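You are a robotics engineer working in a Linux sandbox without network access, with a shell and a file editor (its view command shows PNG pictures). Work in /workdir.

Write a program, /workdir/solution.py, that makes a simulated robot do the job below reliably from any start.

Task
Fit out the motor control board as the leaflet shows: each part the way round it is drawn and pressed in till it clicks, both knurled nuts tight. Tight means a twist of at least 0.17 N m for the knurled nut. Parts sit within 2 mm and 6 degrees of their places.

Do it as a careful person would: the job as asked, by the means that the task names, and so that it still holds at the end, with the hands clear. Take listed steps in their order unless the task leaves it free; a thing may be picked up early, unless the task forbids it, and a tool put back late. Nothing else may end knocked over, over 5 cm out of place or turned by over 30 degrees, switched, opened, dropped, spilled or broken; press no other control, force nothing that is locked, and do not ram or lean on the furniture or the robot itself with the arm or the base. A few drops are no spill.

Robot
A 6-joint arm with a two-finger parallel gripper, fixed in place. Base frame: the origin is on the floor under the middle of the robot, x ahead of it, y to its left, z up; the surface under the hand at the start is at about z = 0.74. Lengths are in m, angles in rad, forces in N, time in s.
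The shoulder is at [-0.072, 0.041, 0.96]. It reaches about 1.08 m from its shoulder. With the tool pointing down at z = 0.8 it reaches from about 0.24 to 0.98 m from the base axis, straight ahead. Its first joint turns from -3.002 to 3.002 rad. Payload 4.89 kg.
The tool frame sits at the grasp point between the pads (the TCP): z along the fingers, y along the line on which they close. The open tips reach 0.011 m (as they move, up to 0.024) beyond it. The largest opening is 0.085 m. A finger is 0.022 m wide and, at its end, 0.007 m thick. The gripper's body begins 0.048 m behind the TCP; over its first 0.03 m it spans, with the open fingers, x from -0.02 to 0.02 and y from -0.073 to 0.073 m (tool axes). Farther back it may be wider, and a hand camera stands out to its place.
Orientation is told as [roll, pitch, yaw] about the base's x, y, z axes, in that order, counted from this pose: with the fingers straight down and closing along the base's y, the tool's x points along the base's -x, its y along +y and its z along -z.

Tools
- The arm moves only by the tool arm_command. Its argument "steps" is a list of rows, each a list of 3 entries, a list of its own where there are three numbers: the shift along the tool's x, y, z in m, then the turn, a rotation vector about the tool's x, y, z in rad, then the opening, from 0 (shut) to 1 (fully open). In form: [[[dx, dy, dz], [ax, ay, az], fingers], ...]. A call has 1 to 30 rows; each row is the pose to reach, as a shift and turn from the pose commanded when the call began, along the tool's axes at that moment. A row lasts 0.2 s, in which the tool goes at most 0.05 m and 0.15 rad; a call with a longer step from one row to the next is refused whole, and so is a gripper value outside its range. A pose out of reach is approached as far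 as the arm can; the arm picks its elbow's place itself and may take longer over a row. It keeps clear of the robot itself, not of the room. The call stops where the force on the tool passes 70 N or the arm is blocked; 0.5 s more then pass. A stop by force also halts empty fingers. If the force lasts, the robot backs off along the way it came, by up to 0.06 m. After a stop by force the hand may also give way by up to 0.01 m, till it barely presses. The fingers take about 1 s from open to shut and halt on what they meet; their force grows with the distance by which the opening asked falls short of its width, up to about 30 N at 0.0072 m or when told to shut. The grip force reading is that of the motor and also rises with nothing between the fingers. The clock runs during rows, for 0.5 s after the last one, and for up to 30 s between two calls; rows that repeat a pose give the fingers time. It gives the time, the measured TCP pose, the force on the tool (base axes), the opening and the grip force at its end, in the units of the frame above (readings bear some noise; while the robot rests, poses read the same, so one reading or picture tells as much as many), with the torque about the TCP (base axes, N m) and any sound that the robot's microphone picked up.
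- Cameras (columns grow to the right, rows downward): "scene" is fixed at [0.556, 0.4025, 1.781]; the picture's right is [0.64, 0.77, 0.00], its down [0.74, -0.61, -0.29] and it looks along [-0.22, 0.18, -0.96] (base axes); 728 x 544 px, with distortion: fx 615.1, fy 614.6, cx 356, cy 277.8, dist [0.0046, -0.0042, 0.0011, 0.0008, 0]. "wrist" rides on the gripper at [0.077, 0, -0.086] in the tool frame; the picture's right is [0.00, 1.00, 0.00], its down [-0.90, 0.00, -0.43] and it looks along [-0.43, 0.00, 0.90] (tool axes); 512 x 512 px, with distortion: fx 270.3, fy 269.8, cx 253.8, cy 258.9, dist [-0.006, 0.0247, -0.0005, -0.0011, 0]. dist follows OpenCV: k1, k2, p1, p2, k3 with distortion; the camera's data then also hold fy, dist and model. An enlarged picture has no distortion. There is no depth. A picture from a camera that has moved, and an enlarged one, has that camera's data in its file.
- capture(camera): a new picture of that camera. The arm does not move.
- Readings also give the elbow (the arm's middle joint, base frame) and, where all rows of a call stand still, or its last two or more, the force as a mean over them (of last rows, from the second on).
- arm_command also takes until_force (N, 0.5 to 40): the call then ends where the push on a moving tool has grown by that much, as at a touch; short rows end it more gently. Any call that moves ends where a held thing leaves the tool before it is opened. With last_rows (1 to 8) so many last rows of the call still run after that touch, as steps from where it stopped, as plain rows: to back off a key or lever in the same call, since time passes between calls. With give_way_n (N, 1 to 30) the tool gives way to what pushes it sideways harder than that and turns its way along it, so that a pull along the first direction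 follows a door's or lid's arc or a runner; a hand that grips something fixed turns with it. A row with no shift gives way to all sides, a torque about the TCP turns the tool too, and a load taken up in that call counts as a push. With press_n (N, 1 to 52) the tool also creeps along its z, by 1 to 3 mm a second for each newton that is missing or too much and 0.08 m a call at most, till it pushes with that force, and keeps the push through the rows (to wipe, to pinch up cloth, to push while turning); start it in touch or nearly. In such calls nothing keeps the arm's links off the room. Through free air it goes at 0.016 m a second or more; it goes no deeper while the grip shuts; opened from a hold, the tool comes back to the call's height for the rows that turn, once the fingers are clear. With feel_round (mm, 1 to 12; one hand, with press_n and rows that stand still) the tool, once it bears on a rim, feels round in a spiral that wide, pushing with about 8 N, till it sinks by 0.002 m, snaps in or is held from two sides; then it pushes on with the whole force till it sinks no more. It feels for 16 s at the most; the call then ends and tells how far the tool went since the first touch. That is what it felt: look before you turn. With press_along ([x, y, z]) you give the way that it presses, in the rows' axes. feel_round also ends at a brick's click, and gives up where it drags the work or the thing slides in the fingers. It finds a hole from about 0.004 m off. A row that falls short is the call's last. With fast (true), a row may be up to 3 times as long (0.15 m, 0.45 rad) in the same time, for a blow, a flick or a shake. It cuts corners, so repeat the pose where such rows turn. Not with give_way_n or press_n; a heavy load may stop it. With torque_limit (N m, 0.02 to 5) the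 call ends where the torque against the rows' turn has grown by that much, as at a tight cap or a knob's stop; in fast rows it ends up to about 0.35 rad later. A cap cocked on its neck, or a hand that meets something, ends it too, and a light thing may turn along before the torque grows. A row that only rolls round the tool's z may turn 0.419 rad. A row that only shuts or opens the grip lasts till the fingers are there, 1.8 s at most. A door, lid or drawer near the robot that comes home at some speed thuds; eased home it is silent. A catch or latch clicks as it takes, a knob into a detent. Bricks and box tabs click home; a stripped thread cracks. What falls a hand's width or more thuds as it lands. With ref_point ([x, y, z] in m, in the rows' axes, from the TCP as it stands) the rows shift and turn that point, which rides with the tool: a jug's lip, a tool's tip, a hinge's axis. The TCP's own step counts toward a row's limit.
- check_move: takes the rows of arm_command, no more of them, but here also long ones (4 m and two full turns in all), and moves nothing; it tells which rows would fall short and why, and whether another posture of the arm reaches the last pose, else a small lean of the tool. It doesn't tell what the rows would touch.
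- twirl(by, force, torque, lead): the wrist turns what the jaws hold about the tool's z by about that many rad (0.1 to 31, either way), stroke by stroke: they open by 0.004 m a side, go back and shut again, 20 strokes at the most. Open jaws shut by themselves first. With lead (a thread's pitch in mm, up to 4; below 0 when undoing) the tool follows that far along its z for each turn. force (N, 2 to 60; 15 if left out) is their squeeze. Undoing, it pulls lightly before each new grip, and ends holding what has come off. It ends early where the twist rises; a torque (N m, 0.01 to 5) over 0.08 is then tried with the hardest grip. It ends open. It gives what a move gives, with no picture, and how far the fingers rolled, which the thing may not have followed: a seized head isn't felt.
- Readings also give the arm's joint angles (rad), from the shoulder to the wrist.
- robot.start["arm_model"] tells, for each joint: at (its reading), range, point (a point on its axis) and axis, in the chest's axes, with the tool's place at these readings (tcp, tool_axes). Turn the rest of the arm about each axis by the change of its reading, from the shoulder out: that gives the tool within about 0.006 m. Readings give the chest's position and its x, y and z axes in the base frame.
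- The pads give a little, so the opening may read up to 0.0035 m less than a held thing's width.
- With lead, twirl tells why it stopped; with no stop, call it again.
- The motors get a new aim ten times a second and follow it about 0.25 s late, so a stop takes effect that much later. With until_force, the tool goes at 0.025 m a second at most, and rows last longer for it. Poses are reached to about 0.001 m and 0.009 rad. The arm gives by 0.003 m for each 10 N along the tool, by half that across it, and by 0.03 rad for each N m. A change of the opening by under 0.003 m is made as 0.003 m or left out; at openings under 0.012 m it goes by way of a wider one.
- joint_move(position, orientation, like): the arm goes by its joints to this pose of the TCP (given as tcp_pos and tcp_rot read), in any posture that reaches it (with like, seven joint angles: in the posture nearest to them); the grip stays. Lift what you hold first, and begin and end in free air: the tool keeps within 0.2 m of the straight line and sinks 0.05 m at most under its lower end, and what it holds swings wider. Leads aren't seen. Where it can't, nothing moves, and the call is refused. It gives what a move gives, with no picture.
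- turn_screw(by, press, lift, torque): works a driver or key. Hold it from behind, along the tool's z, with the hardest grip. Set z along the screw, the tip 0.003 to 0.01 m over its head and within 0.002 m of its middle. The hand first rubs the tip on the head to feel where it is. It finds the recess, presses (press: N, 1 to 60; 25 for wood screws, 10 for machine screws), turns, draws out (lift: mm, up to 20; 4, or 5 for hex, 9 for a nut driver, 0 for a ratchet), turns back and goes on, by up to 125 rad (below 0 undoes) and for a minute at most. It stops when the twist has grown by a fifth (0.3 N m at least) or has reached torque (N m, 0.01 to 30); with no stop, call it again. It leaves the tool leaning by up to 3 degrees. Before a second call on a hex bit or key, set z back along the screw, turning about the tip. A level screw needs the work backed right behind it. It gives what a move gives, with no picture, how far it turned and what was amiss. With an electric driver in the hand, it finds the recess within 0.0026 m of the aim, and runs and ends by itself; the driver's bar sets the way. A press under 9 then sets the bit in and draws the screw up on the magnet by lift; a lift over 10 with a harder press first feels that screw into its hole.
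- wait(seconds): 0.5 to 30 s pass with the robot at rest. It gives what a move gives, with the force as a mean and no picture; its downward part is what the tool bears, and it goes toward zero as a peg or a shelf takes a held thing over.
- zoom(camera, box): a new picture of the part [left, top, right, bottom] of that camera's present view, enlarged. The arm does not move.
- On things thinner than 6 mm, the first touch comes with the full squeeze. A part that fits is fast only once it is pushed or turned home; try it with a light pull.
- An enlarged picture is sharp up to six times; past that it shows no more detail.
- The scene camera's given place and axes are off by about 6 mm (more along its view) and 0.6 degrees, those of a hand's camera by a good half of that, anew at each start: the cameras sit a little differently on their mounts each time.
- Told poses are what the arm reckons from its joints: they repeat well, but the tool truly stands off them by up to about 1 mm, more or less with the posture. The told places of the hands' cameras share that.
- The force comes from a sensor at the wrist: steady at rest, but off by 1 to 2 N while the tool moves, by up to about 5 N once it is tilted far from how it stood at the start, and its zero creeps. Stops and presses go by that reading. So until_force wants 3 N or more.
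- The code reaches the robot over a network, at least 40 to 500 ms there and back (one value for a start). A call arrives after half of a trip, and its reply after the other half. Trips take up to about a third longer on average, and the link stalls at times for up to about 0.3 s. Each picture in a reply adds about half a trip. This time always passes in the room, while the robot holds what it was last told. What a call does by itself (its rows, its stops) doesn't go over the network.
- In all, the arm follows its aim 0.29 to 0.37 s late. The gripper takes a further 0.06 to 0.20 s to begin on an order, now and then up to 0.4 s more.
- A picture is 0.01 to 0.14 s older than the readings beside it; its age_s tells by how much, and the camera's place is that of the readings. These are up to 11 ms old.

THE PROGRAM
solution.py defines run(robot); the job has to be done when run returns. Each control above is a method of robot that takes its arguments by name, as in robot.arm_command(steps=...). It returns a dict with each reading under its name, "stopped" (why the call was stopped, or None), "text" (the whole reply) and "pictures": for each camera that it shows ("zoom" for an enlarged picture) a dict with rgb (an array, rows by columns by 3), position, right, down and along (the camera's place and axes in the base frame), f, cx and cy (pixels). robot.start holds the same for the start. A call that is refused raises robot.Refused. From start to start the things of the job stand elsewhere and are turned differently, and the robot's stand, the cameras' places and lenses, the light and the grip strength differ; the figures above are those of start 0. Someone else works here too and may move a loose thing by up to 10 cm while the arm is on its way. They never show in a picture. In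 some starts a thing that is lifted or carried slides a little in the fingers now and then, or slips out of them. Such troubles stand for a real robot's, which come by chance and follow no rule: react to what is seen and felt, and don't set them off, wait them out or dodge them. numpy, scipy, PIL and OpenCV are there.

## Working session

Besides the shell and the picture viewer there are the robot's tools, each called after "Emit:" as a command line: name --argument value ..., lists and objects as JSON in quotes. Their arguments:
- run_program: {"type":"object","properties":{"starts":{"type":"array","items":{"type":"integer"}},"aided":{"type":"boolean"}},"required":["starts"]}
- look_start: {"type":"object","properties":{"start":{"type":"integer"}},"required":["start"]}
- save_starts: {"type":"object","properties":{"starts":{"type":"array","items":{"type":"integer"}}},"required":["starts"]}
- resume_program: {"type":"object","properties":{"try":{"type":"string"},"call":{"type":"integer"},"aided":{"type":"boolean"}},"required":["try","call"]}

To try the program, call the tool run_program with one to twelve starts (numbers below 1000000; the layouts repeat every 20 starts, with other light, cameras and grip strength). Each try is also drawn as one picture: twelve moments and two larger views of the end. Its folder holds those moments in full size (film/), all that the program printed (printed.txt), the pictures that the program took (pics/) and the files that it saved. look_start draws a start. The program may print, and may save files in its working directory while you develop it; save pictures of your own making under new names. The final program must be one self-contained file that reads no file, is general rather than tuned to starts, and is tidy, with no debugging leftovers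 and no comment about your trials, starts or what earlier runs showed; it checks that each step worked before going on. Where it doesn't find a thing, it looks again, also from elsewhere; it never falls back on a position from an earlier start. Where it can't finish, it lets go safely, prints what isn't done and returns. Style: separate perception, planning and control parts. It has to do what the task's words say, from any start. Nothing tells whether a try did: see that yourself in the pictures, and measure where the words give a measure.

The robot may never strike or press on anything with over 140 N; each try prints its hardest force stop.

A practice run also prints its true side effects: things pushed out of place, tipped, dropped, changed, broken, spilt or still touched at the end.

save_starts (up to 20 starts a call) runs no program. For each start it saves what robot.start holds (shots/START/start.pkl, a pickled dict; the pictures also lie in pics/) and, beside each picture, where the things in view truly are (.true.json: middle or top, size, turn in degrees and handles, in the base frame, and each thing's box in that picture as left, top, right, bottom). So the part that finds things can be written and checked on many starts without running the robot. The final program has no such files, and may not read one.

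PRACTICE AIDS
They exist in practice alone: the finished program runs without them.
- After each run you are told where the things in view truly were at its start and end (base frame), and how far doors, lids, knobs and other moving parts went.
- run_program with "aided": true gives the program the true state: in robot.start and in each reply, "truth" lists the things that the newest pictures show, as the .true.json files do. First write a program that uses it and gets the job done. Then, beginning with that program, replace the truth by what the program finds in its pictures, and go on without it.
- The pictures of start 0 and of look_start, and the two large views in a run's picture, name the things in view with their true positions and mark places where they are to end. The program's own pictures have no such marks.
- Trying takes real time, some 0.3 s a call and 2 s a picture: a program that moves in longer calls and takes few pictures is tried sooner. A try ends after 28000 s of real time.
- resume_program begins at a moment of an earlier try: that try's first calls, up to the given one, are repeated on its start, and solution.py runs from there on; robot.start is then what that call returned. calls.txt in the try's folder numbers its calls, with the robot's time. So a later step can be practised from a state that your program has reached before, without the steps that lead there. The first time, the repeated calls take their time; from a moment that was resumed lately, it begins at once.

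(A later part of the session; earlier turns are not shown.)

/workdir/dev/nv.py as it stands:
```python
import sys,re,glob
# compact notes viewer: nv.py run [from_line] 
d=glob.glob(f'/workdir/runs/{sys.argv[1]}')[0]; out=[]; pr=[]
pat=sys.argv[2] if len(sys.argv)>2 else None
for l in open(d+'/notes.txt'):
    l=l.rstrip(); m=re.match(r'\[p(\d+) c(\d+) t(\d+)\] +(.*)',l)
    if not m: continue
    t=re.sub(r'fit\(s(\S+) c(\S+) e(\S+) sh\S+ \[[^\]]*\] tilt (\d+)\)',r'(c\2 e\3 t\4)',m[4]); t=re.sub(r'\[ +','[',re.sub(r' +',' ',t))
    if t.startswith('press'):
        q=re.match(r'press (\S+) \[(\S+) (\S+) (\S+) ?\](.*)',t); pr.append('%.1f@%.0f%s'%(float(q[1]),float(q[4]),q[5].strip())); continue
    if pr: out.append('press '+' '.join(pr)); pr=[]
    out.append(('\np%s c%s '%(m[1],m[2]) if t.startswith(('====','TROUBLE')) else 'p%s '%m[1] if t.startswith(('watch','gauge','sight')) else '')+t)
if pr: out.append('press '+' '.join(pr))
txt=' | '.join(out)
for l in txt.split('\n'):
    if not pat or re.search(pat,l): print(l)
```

```bash
cd /workdir/dev; python3 nv.py 020_start9 | cut -c1-220 | head -150
```

```text
p0 c1 ==== 10 yellow fuse lean 57 -30 left -1 True 18.90 22.40 7.35 | p1 sight (c2.79 e0.98 t87) [0. 0.9 0.2] 0.18 -5.27 | p2 sight (c2.68 e0.93 t87) [-0.2 0.1 -0.2] 0.68 -4.86 | graze True [-0.6 -0.4 -1.3] | gripped 18.
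p6 c38 ==== 11 blue fuse lean 57 -30 left -1 True 18.90 28.90 7.23 | p7 sight (c2.68 e0.99 t87) [0.3 0.6 0.1] 0.33 -5.24 | p8 sight (c2.67 e0.98 t86) [-0. 0.2 -0.1] 0.50 -5.10 | graze True [-1.1 -0. -1.2] | gripped 18.70
p13 c74 ==== 12 red fuse lean 44 44 left 3 False 23.00 33.00 33.54 | p14 sight (c2.73 e0.98 t86) [-0.5 0.3 -0.4] 0.68 -4.02 | p15 sight (c2.76 e0.99 t86) [0.1 0.3 -0.5] 0.22 -3.68 | graze True [-0.9 -0.3 -0.4] | gripped 
p18 c97 ==== 12 red fuse lean 52 -35 left 0 True 18.90 28.90 11.74 | p19 sight (c2.79 e0.96 t86) [0.1 0.7 -0.1] 0.45 -5.15 | p20 sight (c2.75 e0.94 t85) [0.1 0. -0.2] 0.98 -4.73 | graze True [-1. -0.3 -1.1] | gripped 18.
p24 c120 TROUBLE the red fuse is not home | inspect [715.3 177.4 761.1] 3 red fuse (c2.52 e0.98 t87) | 
p27 c127 ==== 12 red fuse lean -32 55 left 0 True 18.90 28.90 11.67 | p28 sight (c2.48 e1.00 t86) [-0.5 0.2 0.1] 0.33 -3.18 | p29 sight (c0.00 e0.00 t86) [0. 0. 0.] 0.00 0.00 | 
p29 c133 TROUBLE the part does not lie as it did | inspect [722.9 185.3 750.1] 3 red fuse (c2.51 e0.97 t87) | 
p32 c140 ==== 12 red fuse lean 37 -50 left 0 True 18.90 28.90 12.50 | p33 sight (c2.85 e1.00 t87) [-0. -0.1 0.1] 0.33 -3.77 | p34 sight (c2.77 e1.00 t87) [-0.3 0.2 -0.4] 0.27 -3.60 | graze True [-0.1 0.7 -0.9] | gripped 
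p40 c167 TROUBLE the red fuse is not home | inspect [713.4 175.3 760.5] 3 red fuse (c2.64 e0.96 t86) | 
p43 c175 ==== 12 red fuse lean 46 -40 left 0 True 18.90 28.90 12.93 | p44 sight (c2.82 e0.96 t87) [-0.4 -0.6 -0.7] 0.20 -3.93 | p45 sight (c2.75 e0.86 t88) [-0.3 0. -1. ] 1.15 -2.97 | graze True [-0.1 0.6 0.6] | gripped 
p49 c200 TROUBLE the red fuse is not home | inspect [715.5 177.1 761. ] 3 red fuse (c2.52 e0.97 t87) | 
p52 c207 ==== 12 red fuse lean -32 55 left 0 True 18.90 28.90 13.18 | p53 sight (c2.46 e1.00 t86) [-0.4 -0. 0.1] 0.46 -3.23 | p54 sight (c0.00 e0.00 t86) [0. 0. 0.] 0.00 0.00 | 
p54 c213 TROUBLE the part does not lie as it did | inspect [723.4 184.3 750.2] 3 red fuse (c2.53 e0.97 t87) | 
p57 c220 ==== 12 red fuse lean 3 3 left 1 False 18.90 28.90 14.23 | p58 sight (c2.39 e0.97 t86) [-0.2 0. -0.4] 0.59 -4.39 | p59 sight (c2.33 e0.99 t86) [0. 0.4 -0.1] 0.04 -4.32 | gripped 18.70 18.90 [0.2 -0.2 0.1] | stea
p61 c238 ==== 12 red fuse lean 52 -35 left 0 True 18.90 28.90 11.79 | p62 sight (c2.81 e0.97 t86) [-0.1 1.5 -0.3] 1.24 -4.71 | p63 sight (c2.81 e0.94 t85) [0.1 0.1 -0.2] 1.16 -4.93 | graze True [0.2 -0.4 -0.7] | gripped 
p68 c264 TROUBLE the red fuse is not home | 
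p68 c265 ==== 13 relay lean 0 0 left -1 True 26.00 36.00 0.42 | p69 sight (c1.57 e0.99 t0) [-0.1 -0.1 -0.7] 0.48 -2.43 | p70 sight (c1.99 e1.00 t0) [-0.2 0.2 0. ] 0.07 -2.64 | gripped 26.00 26.00 [-0.3 -0.3 0.5] | steady
p74 c299 ==== 14 fan bridge lean 0 -5 left -1 True 40.00 50.00 0.93 | p75 sight (c2.84 e0.92 t5) [-0.2 -0.1 0.4] 0.53 -10.35 | p76 sight (c2.87 e0.93 t5) [0.2 0.1 -0.1] 0.05 -10.50 | gripped 39.60 40.00 [-0.2 -0.1 0.3] |
p80 c327 ==== 15 knurled nut lean -1 0 left -1 True 24.00 34.00 0.73 | p81 sight (c2.07 e0.76 t0) [0.1 0.5 -0.2] 1.78 -1.98 | p82 sight (c1.85 e0.76 t1) [-0. 0.1 0.2] 1.31 -2.15 | gripped 24.90 24.00 [-0. -0.2 0.7] | ste
p86 c355 ==== 16 knurled nut lean 1 0 left -1 True 24.00 34.00 0.81 | p87 sight (c1.56 e0.81 t2) [-0.3 0. -0.1] 2.02 -2.17 | p88 sight (c1.53 e0.77 t1) [-0.1 -0.2 0.3] 1.25 -2.14 | gripped 24.40 24.00 [-0.2 -0.2 0.1] | s
```

```bash
cd /workdir/dev; wc -l $(for f in $(cat base.txt); do echo $f.py; done); cat pa_job.py; cat xa.py; cat dbg.py; cat mk.sh
```

```text
    83 p0_head.py
    88 p1_shapes.py
   250 p2_models.py
    74 p3_colour.py
   268 p3_fit.py
    42 p4_cal.py
   129 p4_search.py
    55 p4_held.py
   173 p4_map.py
   277 p5_space.py
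   273 p6_grasp.py
   162 p7_arm.py
   173 p8_survey.py
   310 p9_hand.py
   105 pa_job.py
  2462 total


class Job:
    """Works through the leaflet's steps, and sets things right where a move goes wrong."""
    MOVES = 14

    def __init__(self, robot):
        self.world, self.arm = World(), Arm(robot)
        self.eyes = Eyes(robot, self.arm, self.world)
        self.survey = Survey(self.arm, self.eyes, self.world)
        self.hand = Hand(self.arm, self.eyes, self.world)
        self.fitter = Fitter(self.arm, self.eyes, self.world, self.hand)
        self.shunned = []

    def look_round(self):
        self.survey.find_fixtures()
        self.survey.find_parts(PART_KINDS, (0.16, 0.16))
        self.world.spots = self.survey.free_spots()

    def fit_parts(self):
        first = 0
        for step in STEPS:
            numbers, first = range(first, first + len(step)), first + len(step)
            for number in (*numbers, *numbers):
                self._fill(number)
            if any(number not in self.world.seated for number in numbers):
                return

    def _fill(self, number):
        """Moves a part, time and again, till it is in the place of this number."""
        self.shunned = []
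        for _ in range(self.MOVES):
            if number in self.world.seated:
                return
            try:
                self._move(number)
            except Trouble as trouble:
                note('TROUBLE', str(trouble))
                with suppress(Trouble):
                    self._recover()

    def _move(self, number):
        world, (kind, place) = self.world, PLACES[number]
        if self.hand.kind:
            self._recover()
        for thing in [thing for thing in world.loose if thing.doubt and thing.kind is kind]:
            self.survey.look_again(thing)
        if not any(thing.kind is kind for thing in world.loose):
            self.survey.find_parts([kind])
        thing, move = self._choose(kind, place)
        note('====', number, thing.kind.name, 'lean %.0f %.0f' % tuple(np.sign(a[2, 0]) * lean_of(a) / DEG for a in (thing.T @ move.hold, move.goal.T @ move.hold)), 'left', move.goal.turns_left, bool(move.goal.fixture), move.width * 1e3, move.opening * 1e3, move.cost)
        self.shunned.append(thing.T @ move.hold)
        self.hand.take(thing, move)
        if move.goal.fixture is None:
            self.hand.set_down(move.goal, blind=move.goal.turns_left >= AS_IT_LIES)
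        elif move.goal.fixture is world.board:
            world.seated[number] = self.fitter.fit(move.goal)
        else:
            world.add(kind, move.goal.fixture.T @ self.fitter.fit(move.goal))
        self.shunned.pop()

    def _choose(self, kind, place):
        """The best next move: of a part of this kind if there is one, or else of what is in its way."""
        world = self.world
        parts = [thing for thing in world.loose if thing.kind is kind]
        others = [thing for thing in world.loose if thing.kind is not kind]
        on_board = [thing for thing in others if np.all(np.abs(apply(inv(world.board.T), thing.middle)) < BOARD.shape.high)]
        beside = [thing for thing in others if any(np.linalg.norm(thing.middle - part.middle) < 0.08 for part in parts)]
        for things, way in ((parts, MovePlanner.plan), (on_board, MovePlanner.relocate),
                            (parts, MovePlanner.relocate), (beside, MovePlanner.relocate)):
            moves = [(thing, way(MovePlanner(world, thing, place, self.shunned))) for thing in things]
            moves = [(thing, move) for thing, move in moves if move]
            if moves:
                return min(moves, key=lambda row: row[1].cost)
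        for thing in parts:
            thing.doubt = 2 * MM
        raise Trouble(f"there is no way to take the {kind.name}")

    def _recover(self):
        """Gets the hand free and empty, and finds again what may have moved."""
        arm, hand, world = self.arm, self.hand, self.world
        kind, point = hand.kind, arm.tool[:3, 3]
        if kind and not hand.holding():
            hand.forget()
        self._rise()
        if world.board.doubt:
            self.survey.find_fixtures_again()
        if hand.kind:
            goal = MovePlanner(world, Thing(kind, hand.part), np.eye(4)).put_away(inv(hand.held), hand.width)
            if goal is None:
                raise Trouble("there is no free spot")
            hand.set_down(goal, blind=True)
        elif kind:
            arm.set_gap(FULL_GAP)
            self.survey.find_near(point, kind)

    def _rise(self):
        """Lifts the hand clear of the board's tallest parts."""
        arm = self.arm
        lack = self.world.table + (POST_TOP + 12) * MM - arm.boxes().at(arm.tool).lowest()
        if lack > 0:
            arm.shift(lack * EZ, 5 * MM, until_force=20)

    def undone(self):
        return [kind.name for number, (kind, _) in enumerate(PLACES) if number not in self.world.seated]
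def run(robot):
    robot=Counted(robot); job=Job(robot); DBG['arm']=job.arm; n=restore(robot,job.eyes,job.world); w=job.world; t0=time.time()
    L=w.loose; w.loose=[]
    for t in L: w.add(t.kind,t.T@pose(p=(0,1.93*MM*(t.kind is RADIO),0)))
    job.survey.map=TableMap([job.eyes.scene()],w.board.T[:3,3],0.72,w.table); job.MOVES=8
    try:
        for num in NUMS.get(n,NUMS[None]):
            job._fill(num); save_state(job.eyes,w)
    finally: save_state(job.eyes,w); print(n,'seated',sorted(w.seated),len(DBG['shots']),int(time.time()-t0),int(time.process_time()))


import pickle, time
np.set_printoptions(precision=1, suppress=True, linewidth=200)
DBG = dict(shots=[], arm=None)
def fmt(a):
    if isinstance(a, Fit): return 'fit(s%.2f c%.2f e%.2f sh%.2f %s tilt %.0f)' % (a.score, a.colour, a.edges, a.shown, a.T[:3, 3] * 1e3, np.arccos(np.clip(a.T[2, 2], -1, 1)) / DEG)
    if isinstance(a, np.ndarray): return str(a * 1e3)
    if isinstance(a, tuple): return ' '.join(fmt(x) for x in a)
    if isinstance(a, float): return '%.2f' % a
    return str(a)
def note(*a):
    print('[p%d c%d t%.0f]' % (len(DBG['shots']), DBG.get('calls', 0), DBG['arm'].reading['clock'] if DBG['arm'] else 0), fmt(a), flush=True, file=DBG.get('notes'))
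_shoot = Eyes.shoot
def shoot(self, point, radius):
    s = _shoot(self, point, radius); DBG['shots'].append(dict(tool=s.tool, lens=s.lens, gap=s.gap, point=point, radius=radius, world=dump_world(self.world))); return s
Eyes.shoot = shoot
ALLK = {k.name: k for k in [*PART_KINDS, BOARD, *MATS, LEAFLET]}
def dump_world(w):
    return dict(table=w.table, fixtures=[(t.kind.name, t.T.copy(), t.doubt) for t in w.fixtures.values()], loose=[(t.kind.name, t.T.copy(), t.doubt) for t in w.loose], seated=dict(w.seated), clutter=(w.clutter.centre, w.clutter.axes, w.clutter.half))
def load_world(w, d):
    w.table = d['table']; w.fixtures = {ALLK[n]: Thing(ALLK[n], T, x) for n, T, x in d['fixtures']}; w.loose = [Thing(ALLK[n], T, x) for n, T, x in d['loose']]; w.seated = dict(d['seated']); w.clutter = Boxes(*d['clutter'])
class Counted:
    def __init__(s, robot): s.r = robot; s.start = robot.start; s.Refused = robot.Refused; s.log = open('texts.txt', 'w'); DBG['notes'] = open('notes.txt', 'w'); DBG['shots'] = []; DBG['calls'] = 0
    def __getattr__(s, name):
        def call(**k):
            r = getattr(s.r, name)(**k); DBG['calls'] = DBG.get('calls', 0) + 1
            if name not in ('zoom', 'capture'): s.log.write('%d %s %s rows %d | %s\n' % (DBG['calls'], name, {a: b for a, b in k.items() if a != 'steps'}, len(k.get('steps', ())), r['text'].replace('\n', ' / '))); s.log.flush()
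            return r
        return call
def save_state(eyes, world):
    pickle.dump(dict(shots=DBG['shots'], mount=eyes.mount, gains=eyes.gains, world=dump_world(world), lens=eyes.lens, spots=getattr(world, 'spots', None)), open('state.pkl', 'wb'))
#!/bin/bash
cd /workdir/dev; for f in "$@"; do cat $f.py; done > /workdir/solution.py
```

```bash
cd /workdir/dev; python3 nv.py 020_start9 | sed -n 2,20p
```

```text
p0 c1 ==== 10 yellow fuse lean 57 -30 left -1 True 18.90 22.40 7.35 | p1 sight (c2.79 e0.98 t87) [0. 0.9 0.2] 0.18 -5.27 | p2 sight (c2.68 e0.93 t87) [-0.2 0.1 -0.2] 0.68 -4.86 | graze True [-0.6 -0.4 -1.3] | gripped 18.70 18.90 [-0.5 -0.9 0.9] | steady (c2.71 e0.99 t85) | p3 watch [-0.6 -0.1 -0.2] [0.1 -2.1 0.2] | steady (c1.95 e0.85 t1) slid (c1.96 e0.85 t2) | p4 watch [0.1 0. 0. ] [0.2 1.2 0.2] | fixture (c2.68 e0.92 t0) [0.2 0.2 0.2] | steady (c2.37 e0.98 t0) | p5 watch [-0. -0. 0.1] [-0. 0.1 0.1] | fixture (c2.73 e0.94 t0) [-0.1 0.2 -0.1] | press 6.5@1 5.9@3 5.7@4 5.3@6 4.9@8 4.7@10 4.6@13 3.3@12 3.0@13 2.2@15 -0.6@12snap | fixture (c2.54 e0.86 t0) [0.1 0. 0.2] | p6 gauge (c2.86 e1.00 t2) [0.3 -0.1 -0.1] | 
p6 c38 ==== 11 blue fuse lean 57 -30 left -1 True 18.90 28.90 7.23 | p7 sight (c2.68 e0.99 t87) [0.3 0.6 0.1] 0.33 -5.24 | p8 sight (c2.67 e0.98 t86) [-0. 0.2 -0.1] 0.50 -5.10 | graze True [-1.1 -0. -1.2] | gripped 18.70 18.90 [0.1 -1.2 1.4] | steady (c2.67 e0.97 t84) | p9 watch [-0.3 -0.1 -0.3] [0.3 -1.9 -0.2] | steady (c1.47 e0.99 t3) | p10 watch [0. -0. 0.3] [0.1 2.9 0. ] | fixture (c2.66 e0.93 t0) [-0.8 -0.6 -0.2] | steady (c-0.60 e0.93 t1) slid (c-0.60 e0.93 t1) | p11 watch [-0.2 0. 0.1] [0.1 -0.8 0. ] | fixture (c2.66 e0.95 t0) [0.2 0.2 -0.2] | steady (c-0.79 e0.92 t0) slid (c-0.79 e0.91 t1) | p12 watch [0.2 0. -0.3] [0.3 -0.2 0.1] | fixture (c2.67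 e0.94 t0) [-0.4 -0.1 0.2] | press 6.1@1 6.1@3 5.7@5 5.0@7 4.8@9 3.8@10 3.2@12 3.2@13 2.9@15 -0.5@12snap | fixture (c2.48 e0.85 t0) [0.4 0. 0.1] | p13 gauge (c1.44 e1.00 t1) [-0.1 -0. -0.3] | 
p13 c74 ==== 12 red fuse lean 44 44 left 3 False 23.00 33.00 33.54 | p14 sight (c2.73 e0.98 t86) [-0.5 0.3 -0.4] 0.68 -4.02 | p15 sight (c2.76 e0.99 t86) [0.1 0.3 -0.5] 0.22 -3.68 | graze True [-0.9 -0.3 -0.4] | gripped 22.90 23.00 [0. -0.9 1.6] | down True -0.73 [0.4 -0.2 0.6] | inspect [527.2 222.2 742.1] 3 red fuse (c2.67 e0.96 t87) | 
p18 c97 ==== 12 red fuse lean 52 -35 left 0 True 18.90 28.90 11.74 | p19 sight (c2.79 e0.96 t86) [0.1 0.7 -0.1] 0.45 -5.15 | p20 sight (c2.75 e0.94 t85) [0.1 0. -0.2] 0.98 -4.73 | graze True [-1. -0.3 -1.1] | gripped 18.70 18.90 [0. -1.1 1.1] | steady (c2.76 e0.97 t84) | p21 watch [-0.5 -0.1 -0.3] [0.3 -0.9 -0. ] | steady (c2.28 e0.82 t9) slid (c2.39 e0.96 t13) | p22 watch [-3. -0.1 4.9] [0.6 13.5 0.6] | fixture (c0.51 e0.94 t0) [-0.3 1.2 3.1] | steady (c2.28 e0.94 t6) | p23 watch [0.1 0.2 0. ] [0. -0.1 0.1] | fixture (c0.00 e0.00 t0) [0. 0. -1.6] | press -1.9@0 | p24 gauge (c-1.79 e0.13 t1) [-2. 0.2 1.8] | 
p24 c120 TROUBLE the red fuse is not home | inspect [715.3 177.4 761.1] 3 red fuse (c2.52 e0.98 t87) | 
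p27 c127 ==== 12 red fuse lean -32 55 left 0 True 18.90 28.90 11.67 | p28 sight (c2.48 e1.00 t86) [-0.5 0.2 0.1] 0.33 -3.18 | p29 sight (c0.00 e0.00 t86) [0. 0. 0.] 0.00 0.00 | 
p29 c133 TROUBLE the part does not lie as it did | inspect [722.9 185.3 750.1] 3 red fuse (c2.51 e0.97 t87) | 
p32 c140 ==== 12 red fuse lean 37 -50 left 0 True 18.90 28.90 12.50 | p33 sight (c2.85 e1.00 t87) [-0. -0.1 0.1] 0.33 -3.77 | p34 sight (c2.77 e1.00 t87) [-0.3 0.2 -0.4] 0.27 -3.60 | graze True [-0.1 0.7 -0.9] | gripped 18.70 18.90 [-0.4 1.1 1.6] | steady (c2.44 e1.00 t87) | p35 watch [0.1 0.1 -0.5] [-0.4 -0.1 0.3] | steady (c2.45 e0.98 t1) | p36 watch [-0.2 -0.1 0.3] [-0. -0.2 0.1] | fixture (c0.45 e0.88 t0) [-1.3 -0.1 2.2] | steady (c2.35 e0.97 t3) | p37 watch [-0.9 -0. 1.1] [-0.1 -3.1 0.2] | fixture (c0.19 e0.74 t0) [-1.8 -1.6 0.2] | steady (c2.40 e0.96 t13) | p38 watch [-0.2 0. 0.5] [0.4 -13.1 -0.2] | fixture (c0.24 e0.94 t0) [-0.4 -0.6 0.2] | steady (c2.77 e0.90 t1) slid (c2.86 e0.97 t13) | p39 watch [0.1 0. -0.1] [0.1 -1.6 0.2] | fixture (c0.17 e0.97 t0) [1.3 1.3 -0.2] | press -1.5@0 | p40 gauge (c-2.14 e0.17 t2) [-1.3 0.2 7.5] | 
p40 c167 TROUBLE the red fuse is not home | inspect [713.4 175.3 760.5] 3 red fuse (c2.64 e0.96 t86) | 
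p43 c175 ==== 12 red fuse lean 46 -40 left 0 True 18.90 28.90 12.93 | p44 sight (c2.82 e0.96 t87) [-0.4 -0.6 -0.7] 0.20 -3.93 | p45 sight (c2.75 e0.86 t88) [-0.3 0. -1. ] 1.15 -2.97 | graze True [-0.1 0.6 0.6] | gripped 18.70 18.90 [-1.3 2. 1.5] | steady (c2.77 e0.72 t84) slid (c2.88 e0.92 t93) | p46 watch [-2. -0.2 3.1] [0.6 5.2 0.4] | steady (c2.41 e0.98 t4) | p47 watch [0.3 0. -0.4] [0.6 3.1 -0.1] | fixture (c0.79 e0.99 t0) [-0.2 1. 2.9] | steady (c2.20 e0.96 t4) | p48 watch [0. -0. 0.] [-0.1 -0. 0.1] | fixture (c0.00 e0.00 t0) [0. 0. -1.5] | press -0.8@0 -1.7@2 | p49 gauge (c-1.91 e0.11 t1) [0.7 0.2 1.8] | 
p49 c200 TROUBLE the red fuse is not home | inspect [715.5 177.1 761. ] 3 red fuse (c2.52 e0.97 t87) | 
p52 c207 ==== 12 red fuse lean -32 55 left 0 True 18.90 28.90 13.18 | p53 sight (c2.46 e1.00 t86) [-0.4 -0. 0.1] 0.46 -3.23 | p54 sight (c0.00 e0.00 t86) [0. 0. 0.] 0.00 0.00 | 
p54 c213 TROUBLE the part does not lie as it did | inspect [723.4 184.3 750.2] 3 red fuse (c2.53 e0.97 t87) | 
p57 c220 ==== 12 red fuse lean 3 3 left 1 False 18.90 28.90 14.23 | p58 sight (c2.39 e0.97 t86) [-0.2 0. -0.4] 0.59 -4.39 | p59 sight (c2.33 e0.99 t86) [0. 0.4 -0.1] 0.04 -4.32 | gripped 18.70 18.90 [0.2 -0.2 0.1] | steady (c2.68 e0.97 t86) | p60 watch [-0.3 -0.1 -0.2] [-0.1 0.2 0.6] | steady (c2.54 e0.97 t86) | p61 watch [0.4 0. -0.5] [0.2 1.4 -0.2] | down True 0.68 [-0.4 0.1 0.3] | 
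p61 c238 ==== 12 red fuse lean 52 -35 left 0 True 18.90 28.90 11.79 | p62 sight (c2.81 e0.97 t86) [-0.1 1.5 -0.3] 1.24 -4.71 | p63 sight (c2.81 e0.94 t85) [0.1 0.1 -0.2] 1.16 -4.93 | graze True [0.2 -0.4 -0.7] | gripped 18.70 18.90 [-1.6 -0.3 0.2] | steady (c2.74 e0.97 t86) | p64 watch [0.5 -0. 0. ] [0.1 0.6 0. ] | steady (c2.35 e0.95 t10) | p65 watch [-2.1 -0.1 3.5] [0. 10.4 0.1] | fixture (c0.72 e0.96 t0) [-0.4 0.9 2.9] | steady (c2.63 e1.00 t7) | p66 watch [0.2 0.1 0.1] [0. 3.5 -0. ] | fixture (c0.00 e0.00 t0) [0. 0. -1.4] | steady (c1.85 e1.00 t6) | p67 watch [-0. 0. -0.] [0. 0. -0.1] | fixture (c0.00 e0.00 t0) [0. 0. -1.4] | press -1.1@0 | p68 gauge (c-1.83 e0.12 t1) [2. 0.3 2.2] | 
p68 c264 TROUBLE the red fuse is not home | 
p68 c265 ==== 13 relay lean 0 0 left -1 True 26.00 36.00 0.42 | p69 sight (c1.57 e0.99 t0) [-0.1 -0.1 -0.7] 0.48 -2.43 | p70 sight (c1.99 e1.00 t0) [-0.2 0.2 0. ] 0.07 -2.64 | gripped 26.00 26.00 [-0.3 -0.3 0.5] | steady (c1.65 e0.97 t0) | p71 watch [-0.3 -0. -0.3] [-0. 0. 0.3] | steady (c1.93 e0.99 t1) | p72 watch [-0.3 -0. 0.3] [-0. 0.5 0. ] | fixture (c2.68 e0.91 t0) [0.5 -0.1 -0.3] | steady (c1.47 e0.99 t0) | p73 watch [0. -0. 0.] [-0. 0.1 0.1] | fixture (c2.60 e0.88 t0) [0.1 0.1 0.1] | press 6.2@0 6.2@3 6.0@4 5.6@7 5.3@9 4.8@10 4.3@12 3.5@14 3.4@15 0.1@12snap | fixture (c1.92 e0.51 t0) [0. 0.2 -0.1] | p74 gauge (c1.69 e0.98 t1) [0. -0.2 0.4] | 
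p74 c299 ==== 14 fan bridge lean 0 -5 left -1 True 40.00 50.00 0.93 | p75 sight (c2.84 e0.92 t5) [-0.2 -0.1 0.4] 0.53 -10.35 | p76 sight (c2.87 e0.93 t5) [0.2 0.1 -0.1] 0.05 -10.50 | gripped 39.60 40.00 [-0.2 -0.1 0.3] | steady (c2.64 e0.90 t5) | p77 watch [0.4 -0.1 -0.3] [0.1 -0.1 -0.4] | steady (c2.50 e0.93 t1) | p78 watch [0.1 -0.1 -0.1] [-0.7 0.1 0.1] | fixture (c2.63 e0.91 t0) [-0. 0.1 -0.3] | steady (c2.43 e0.92 t0) | p79 watch [0.1 0. 0. ] [0.5 -0.1 -0.1] | fixture (c2.69 e0.93 t0) [-0.3 0.2 0.3] | press 1.0@1 0.8@2 0.8@5 0.8@10 | fixture (c1.72 e0.56 t0) [0.5 -0.2 -0.2] | p80 gauge (c2.32 e0.98 t0) [-0.1 -0. -0.1] | 
p80 c327 ==== 15 knurled nut lean -1 0 left -1 True 24.00 34.00 0.73 | p81 sight (c2.07 e0.76 t0) [0.1 0.5 -0.2] 1.78 -1.98 | p82 sight (c1.85 e0.76 t1) [-0. 0.1 0.2] 1.31 -2.15 | gripped 24.90 24.00 [-0. -0.2 0.7] | steady (c1.91 e0.62 t2) slid (c1.93 e0.65 t1) | p83 watch [-0.7 -0. 1.2] [-0.6 0.1 0.1] | steady (c1.86 e0.84 t2) slid (c1.84 e0.85 t2) | p84 watch [1.2 -0.1 -1.3] [0.1 1.7 -0.8] | fixture (c2.53 e0.91 t0) [-0.7 -0.4 0.1] | steady (c1.96 e0.88 t0) slid (c1.95 e0.89 t1) | p85 watch [0.3 0. -0.3] [-0.3 0.6 0.3] | fixture (c2.64 e0.93 t0) [0. -0.4 0.3] | press 6.0@0 6.0@2 6.0@4 | twirl 2.30 fingers rolled: 17.104 / strokes: 6 | twirl -1.80 fingers rolled: 15.708 / strokes: 6 | twirl -2.72 fingers rolled: 4.852 / strokes: 4 / stopped: the twist at the wrist rose to the torque asked for | fixture (c2.53 e0.90 t0) [-0.4 -0.2 0.1] | p86 gauge (c2.38 e0.92 t2) [-0.7 -0.1 0.8] | 
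```

```bash
cd /workdir/dev; cat p9_hand.py
```

```text
class Hand:
    """Takes a part, watches how it sits in the jaws, and lets it go. held is its pose in the tool's frame."""

    def __init__(self, arm, eyes, world):
        self.arm, self.eyes, self.world = arm, eyes, world
        self.kind, self.held, self.width = None, None, 0.0

    @property
    def part(self):
        return self.arm.tool @ self.held

    def take(self, thing, move):
        arm, planned = self.arm, thing.T
        arm.opening = move.opening
        arm.travel(Space(self.world), shifted(planned @ move.hold, move.back * STAND_OFF))
        if abs(arm.gap - move.opening) > 1 * MM:
            arm.rest()
        try:
            for short in (10 * MM, 0):
                self._sight(thing, planned)
                self._approach(thing, move, short)
            arm.set_gap(0)
            note('gripped', arm.gap * 1e3, move.width * 1e3, str(arm.force))
            least = 0.5 * move.width if move.goal.turns_left >= AS_IT_LIES else move.width - 3.5 * MM
            if not least < arm.gap < move.width + 2.5 * MM:
                thing.doubt = 5 * MM
                raise Trouble("the jaws did not close on the part")
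        except Trouble:
            arm.set_gap(move.opening)
            arm.glide(shifted(planned @ move.hold, move.back * STAND_OFF), 8 * MM)
            raise
        off = apply(inv(thing.T @ move.hold), arm.measured()[:3, 3]) * [1, 0, 1]
        self.world.loose.remove(thing)
        self.kind, self.width = thing.kind, arm.gap
        self._hold(inv(move.hold @ pose(p=off)))
        arm.follow([shifted(arm.tool, up * EZ) for up in (*np.arange(2, 13, 2) * MM, 20 * MM, 30 * MM, LIFT, LIFT)])
        if not self.holding():
            raise Trouble("the part slipped from the fingers")
        if move.goal.turns_left < AS_IT_LIES:
            self.watch()

    def _sight(self, thing, planned):
        """Makes sure that a part lies as the move was planned for, and corrects its pose."""
        kind = thing.kind
        view = self.eyes.view(self.eyes.shoot(thing.middle, kind.shape.radius + 12 * MM), self.world.known(thing))
        fit = fit_lying(kind, thing.T, view)
        if fit is None:
            thing.doubt = 5 * MM
            raise Trouble("the part does not lie as it did")
        thing.T = pose(thing.T[:3, :3], fit.T[:3, 3]) if kind is NUT and thing.T[2, 2] > 0.995 else fit.T
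        if np.linalg.norm(thing.middle - apply(planned, kind.shape.middle)) > 3 * MM or angle_between(thing.T, planned) > 7 * DEG:
            thing.doubt = 2 * MM
            raise Trouble("the part has shifted")

    def _approach(self, thing, move, short):
        """Feels the way to just short of the hold, or to it; round a thin part the tips go right down to the ground."""
        arm, target = self.arm, thing.T @ move.hold
        ground = apply(thing.T, thing.kind.shape.corners)[:, 2].min()
        grazing = not short and abs(finger_boxes(move.width).at(target).lowest() - ground) < 1.3 * MM
        if grazing:
            target = shifted(target, 0.5 * MM * EZ)
        touched = arm.feel(shifted(target, move.back * short), 4)
        if touched and distance_between(arm.tool, target) > 2 * MM:
            thing.doubt = 2 * MM
            raise Trouble("the fingers met something")
        if grazing and not touched:
            touched = arm.feel(shifted(target, -4.5 * MM * EZ), 3)
            note('graze', touched, (arm.tool - target)[:3, 3])

    def _hold(self, held):
        self.held = held
        self.arm.load = Boxes.of(self.kind.shape.boxes).at(held)

    def holding(self):
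        return self.kind is not None and self.arm.gap > max(0.3 * self.width, 0.3 * MM)

    def watch(self, radius=0.0):
        """Takes a picture of the held part, corrects its pose in the jaws, and returns the shot."""
        kind = self.kind
        if not self.holding():
            raise Trouble("the part slipped from the fingers")
        shot = self.eyes.shoot(apply(self.part, kind.shape.middle * [1, 1, 0.5]), max(radius, kind.shape.radius + 15 * MM))
        fit = fit_in_jaws(kind, self.part, self.eyes.view(shot, self.world.known()), shot.tool, shot.gap)
        held = inv(shot.tool) @ fit.T
        note('watch', apply(held, kind.shape.middle) - apply(self.held, kind.shape.middle), str(rotvec(held[:3, :3] @ self.held[:3, :3].T) / DEG))
        if fit.edges < 0.6:
            raise Trouble("the part does not sit in the jaws as it should")
        self._hold(held)
        return shot

    def carry(self, T):
        self.arm.travel(Space(self.world), T @ inv(self.held))

    def forget(self):
        self.kind, self.arm.load = None, Boxes.of([])

    def let_go(self, spare, way=EZ):
        """Opens the jaws and draws the hand back; returns the pose in which the part was left."""
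        arm, part = self.arm, self.arm.measured() @ self.held
        arm.set_gap(opened(self.width, spare))
        self.forget()
        arm.follow([shifted(arm.tool, way * s) for s in np.array([3, 7, 12, 20, 30, 42, 42]) * MM])
        return part

    def set_down(self, goal, blind=False):
        """Lowers the part onto the table till it touches, and leaves it there."""
        arm, kind = self.arm, self.kind
        self.carry(shifted(goal.T, LIFT * EZ))
        if not blind:
            self.watch()
        above = shifted(goal.T, 10 * MM * EZ) @ inv(self.held)
        touched = arm.feel(above, 5)
        free = arm.rest()
        touched = touched or arm.feel(shifted(above, (-30 if blind else -13) * MM * EZ), 3)
        early = (self.part - goal.T)[2, 3]
        note('down', touched, early * 1e3, str(arm.force - free))
        if early > 6 * MM and not blind:
            self.world.spots = [spot for spot in self.world.spots if np.linalg.norm((spot - goal.T[:3, 3])[:2]) > 0.03]
            arm.shift(LIFT * EZ)
            raise Trouble("the spot is not free")
        arm.rest()
        arm.unload(free)
        self.let_go(8 * MM, unit(EZ - 0.5 * arm.tool[:3, 2]))
        thing = self.world.add(kind, goal.T)
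        thing.doubt = 5 * MM * (blind or abs(early) > 2 * MM)


class Fitter:
    """Puts the held part into its place on the board, or into a holder."""
    SEARCH = np.array([0, 1.3, -1.3, 2.4, -2.4]) * MM
    HARDEST_IN_GRIP, HARDEST, LIGHTLY = 30, 45, 7
    TIGHTENING = (0.24, 0.21, 0.19)

    def __init__(self, arm, eyes, world, hand):
        self.arm, self.eyes, self.world, self.hand = arm, eyes, world, hand
        self.kind, self.fixture, self.place, self.level = None, None, None, 0.0

    @property
    def seat(self):
        return self.fixture.T @ self.place

    @property
    def entry(self):
        """How high the part stands over its seat when it begins to go in."""
        return (POST_TOP * MM - self.place[2, 3] if self.kind in (BRIDGE, NUT) else 0.0) - self.kind.shape.low[2]

    def fit(self, goal):
        """Returns the part's pose in the fixture's frame once it is home."""
        self.kind, self.fixture, self.place = self.hand.kind, goal.fixture, inv(goal.fixture.T) @ goal.T
        on_board = self.fixture is self.world.board
        self.level = self.world.table + (0 if on_board else MAT_TOP + SOCKET_HEIGHT) * MM
        self.hand.carry(shifted(self.seat, HOVER * EZ))
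        if self.kind is NUT:
            self._screw_on()
        elif self.kind is BRIDGE or not on_board:
            self._stand_in()
        else:
            self._plug_in()
        return self.place

    def _height(self):
        return (self.arm.measured() @ self.hand.held - self.seat)[2, 3]

    def _locate(self, shot):
        """Brings the fixture's pose up to date from a shot; tells whether it was seen."""
        held = [(self.kind.shape, self.hand.part)] if self.hand.kind else []
        fit = fit_fixture_closely(self.fixture, self.eyes.view(shot, self.world.known(self.fixture) + held), self.level)
        note('fixture', fit, (fit.T @ self.place - self.seat)[:3, 3])
        if fit.edges > 0.55:
            self.fixture.T = fit.T
        return fit.edges > 0.55

    def _aim(self):
        """The part's pose in its seat; where the hand has no room for that, tipped a little as a socket allows."""
        hand = self.hand
        axis, tip = self.arm.tool[:3, 1], apply(self.seat, self.kind.shape.low[2] * EZ)
        for degrees in (0, 2, -2, 4, -4, 6, -6):
            T = pose(p=tip) @ pose(rot(axis * degrees * DEG)) @ pose(p=-tip) @ self.seat
            if Space(self.world).room(T @ inv(hand.held), hand_boxes(hand.width), strain=30)[0] > -0.5 * MM:
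                return T
        raise Trouble("the part sits too far askew in the jaws")

    def _line_up(self, aside):
        """Brings the part to just above its seat, by what the camera shows of both."""
        arm, hand = self.arm, self.hand
        for tries in range(4):
            if not self._locate(hand.watch(55 * MM)) and not tries and not aside:
                self.world.board.doubt = 1 * MM
                raise Trouble(f"the {self.fixture.kind.name} does not lie as it did")
            if self.kind is NUT:
                self.place = pose(rot(EZ * yaw_of(inv(self.fixture.T) @ hand.part)), self.place[:3, 3])
            sight = unit((self.seat[:3, 3] - apply(arm.tool, MOUNT[:3, 3])) * [1, 1, 0])
            above = shifted(self._aim(), (self.entry + 3 * MM) * EZ + aside * sight)
            off = distance_between(above, hand.part) + 0.05 * angle_between(above, hand.part)
            if off > 8 * MM:
                arm.glide(shifted(above, 7 * MM * EZ) @ inv(hand.held), 10 * MM, 0)
            if arm.glide(above @ inv(hand.held), 3 * MM, settle=2, until_force=6) or off < 1.5 * MM:
                return

    def _push(self, most, height, deepest):
        """Pushes down harder and harder, yielding sideways; tells whether there was a click.

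        It gives up where the part bears on a rim, sinks deeper than its seat, or takes the most force.
        """
        arm = self.arm
        free, heard = arm.rest(), len(arm.sounds)
        arm.feel(shifted(arm.tool, (deepest - height()) * EZ), 3)
        arm.rest()
        first = height()
        for _ in range(40):
            push = arm.force - free
            note('  press', height() * 1e3, str(push), arm.sounds[-1])
            on_rim = first > self.entry - 1 * MM and push[2] > 18 and first - height() < 0.6 * MM and self.hand.kind
            if "snap" in "".join(arm.sounds[heard:]) or on_rim or push[2] > most or height() < deepest + 0.5 * MM:
                break
            arm.shift(push * [0.35, 0.35, 0] * arm.GIVE - 1.3 * MM * EZ, settle=2)
        arm.unload(free)
        return "snap" in "".join(arm.sounds[heard:])

    def _gauge(self, highest):
        """How high the camera shows the part, at its higher end, over its seat; None if it is not seen there."""
        shot = self.eyes.shoot(apply(self.seat, self.kind.shape.middle), max(45 * MM, self.kind.shape.radius + 15 * MM))
        if self.fixture is self.world.board:
            self._locate(shot)
        fit = fit_over_seat(self.kind, self.seat, self.eyes.view(shot, self.world.known()), (0, highest / 2, highest))
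        return fit and (fit.T - self.seat)[2, 3] + max(abs(fit.T[2, 0]) - 2 * DEG, 0) * self.kind.shape.high[0]

    def _back_out(self):
        self.arm.shift((self.entry + 4 * MM - min(self._height(), 0)) * EZ, 3 * MM, settle=1)

    def _leave(self, height):
        """Gives up on a part that has been let go over its seat, so that it is looked for and taken anew."""
        self.world.add(self.kind, shifted(self.seat, (height or 0) * EZ)).doubt = 2 * MM
        raise Trouble(f"the {self.kind.name} is not home")

    def _plug_in(self):
        for aside in self.SEARCH:
            self._line_up(aside)
            clicked = self._push(self.HARDEST_IN_GRIP, self._height, -2.5 * MM)
            height = 0.0 if clicked else self._gauge(self.entry) if self._height() < self.entry - 1.5 * MM else None
            if height is not None and height < self.entry - 1.5 * MM:
                break
            self._back_out()
        else:
            raise Trouble("the socket was not found")
        self.hand.let_go(5 * MM)
        height = self._gauge(self.entry)
        for _ in range(2):
            if height is not None and (height > 1.7 * MM or not clicked):
                with suppress(Trouble):
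                    clicked = self._press_from_above(height) or clicked
                height = self._gauge(self.entry)
        if not clicked or (height or 0) > 1.9 * MM:
            self._leave(height)

    def _press_from_above(self, height):
        """Presses the part home with the shut finger tips."""
        arm, corners = self.arm, self.kind.shape.corners
        top = corners[corners[:, 2] > corners[:, 2].max() - 0.5 * MM]
        point = (top.min(0) + top.max(0)) / 2 * [1, 0.5, 1] + finger_tip(0) * EZ
        tools = np.array([self.seat @ pose(rot(EZ * a * DEG) @ DOWN, point) for a in (90, 270, 0, 180, 45, 135, 225, 315)])
        space, hand = Space(self.world), hand_boxes(0)
        room = np.minimum(*(space.room([shifted(tool, up * EZ) for tool in tools], hand, 4 * MM) for up in (0, 25 * MM)))
        tool = tools[room.argmax()]
        space.boxes += Thing(self.kind, shifted(self.seat, height * EZ)).boxes()
        arm.travel(space, shifted(tool, 35 * MM * EZ))
        arm.set_gap(0)
        arm.glide(shifted(tool, (height + 4 * MM) * EZ), 6 * MM, settle=0)
        clicked = self._push(self.HARDEST, lambda: (arm.measured() - tool)[2, 3], -2 * MM)
        arm.shift(40 * MM * EZ, 10 * MM)
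        arm.set_gap(40 * MM)
        return clicked

    def _stand_in(self):
        for aside in self.SEARCH * (0.6 if self.kind is BRIDGE else 1):
            self._line_up(aside)
            self._push(self.LIGHTLY, self._height, -1.5 * MM)
            if self._height() < 2.2 * MM:
                break
            self._back_out()
        else:
            raise Trouble("the part does not go in")
        self.hand.let_go(5 * MM)
        height = self._gauge(self.entry)
        if height is None or height > 1.8 * MM:
            self._leave(height)

    def _screw_on(self):
        arm = self.arm
        for aside in self.SEARCH * 0.6:
            self._line_up(aside)
            self._push(3, self._height, 0)
            if self._height() < self.entry - 3 * MM:
                break
            self._back_out()
        else:
            raise Trouble("the nut does not go onto its post")
        tight = False
        for torque in (self.TIGHTENING[0],) * 5 + self.TIGHTENING[1:]:
            text = arm.twirl(by=25, force=15, torque=torque, lead=1.0)
            note('twirl', self._height() * 1e3, text[text.find('fingers rolled'):].replace('\n', ' / ')[:300])
            tight = "rose to the torque" in text
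            if tight:
                break
        self.hand.let_go(12 * MM)
        height = self._gauge(6 * MM)
        if not tight or height is None or height > 1.5 * MM:
            self._leave(height)
```

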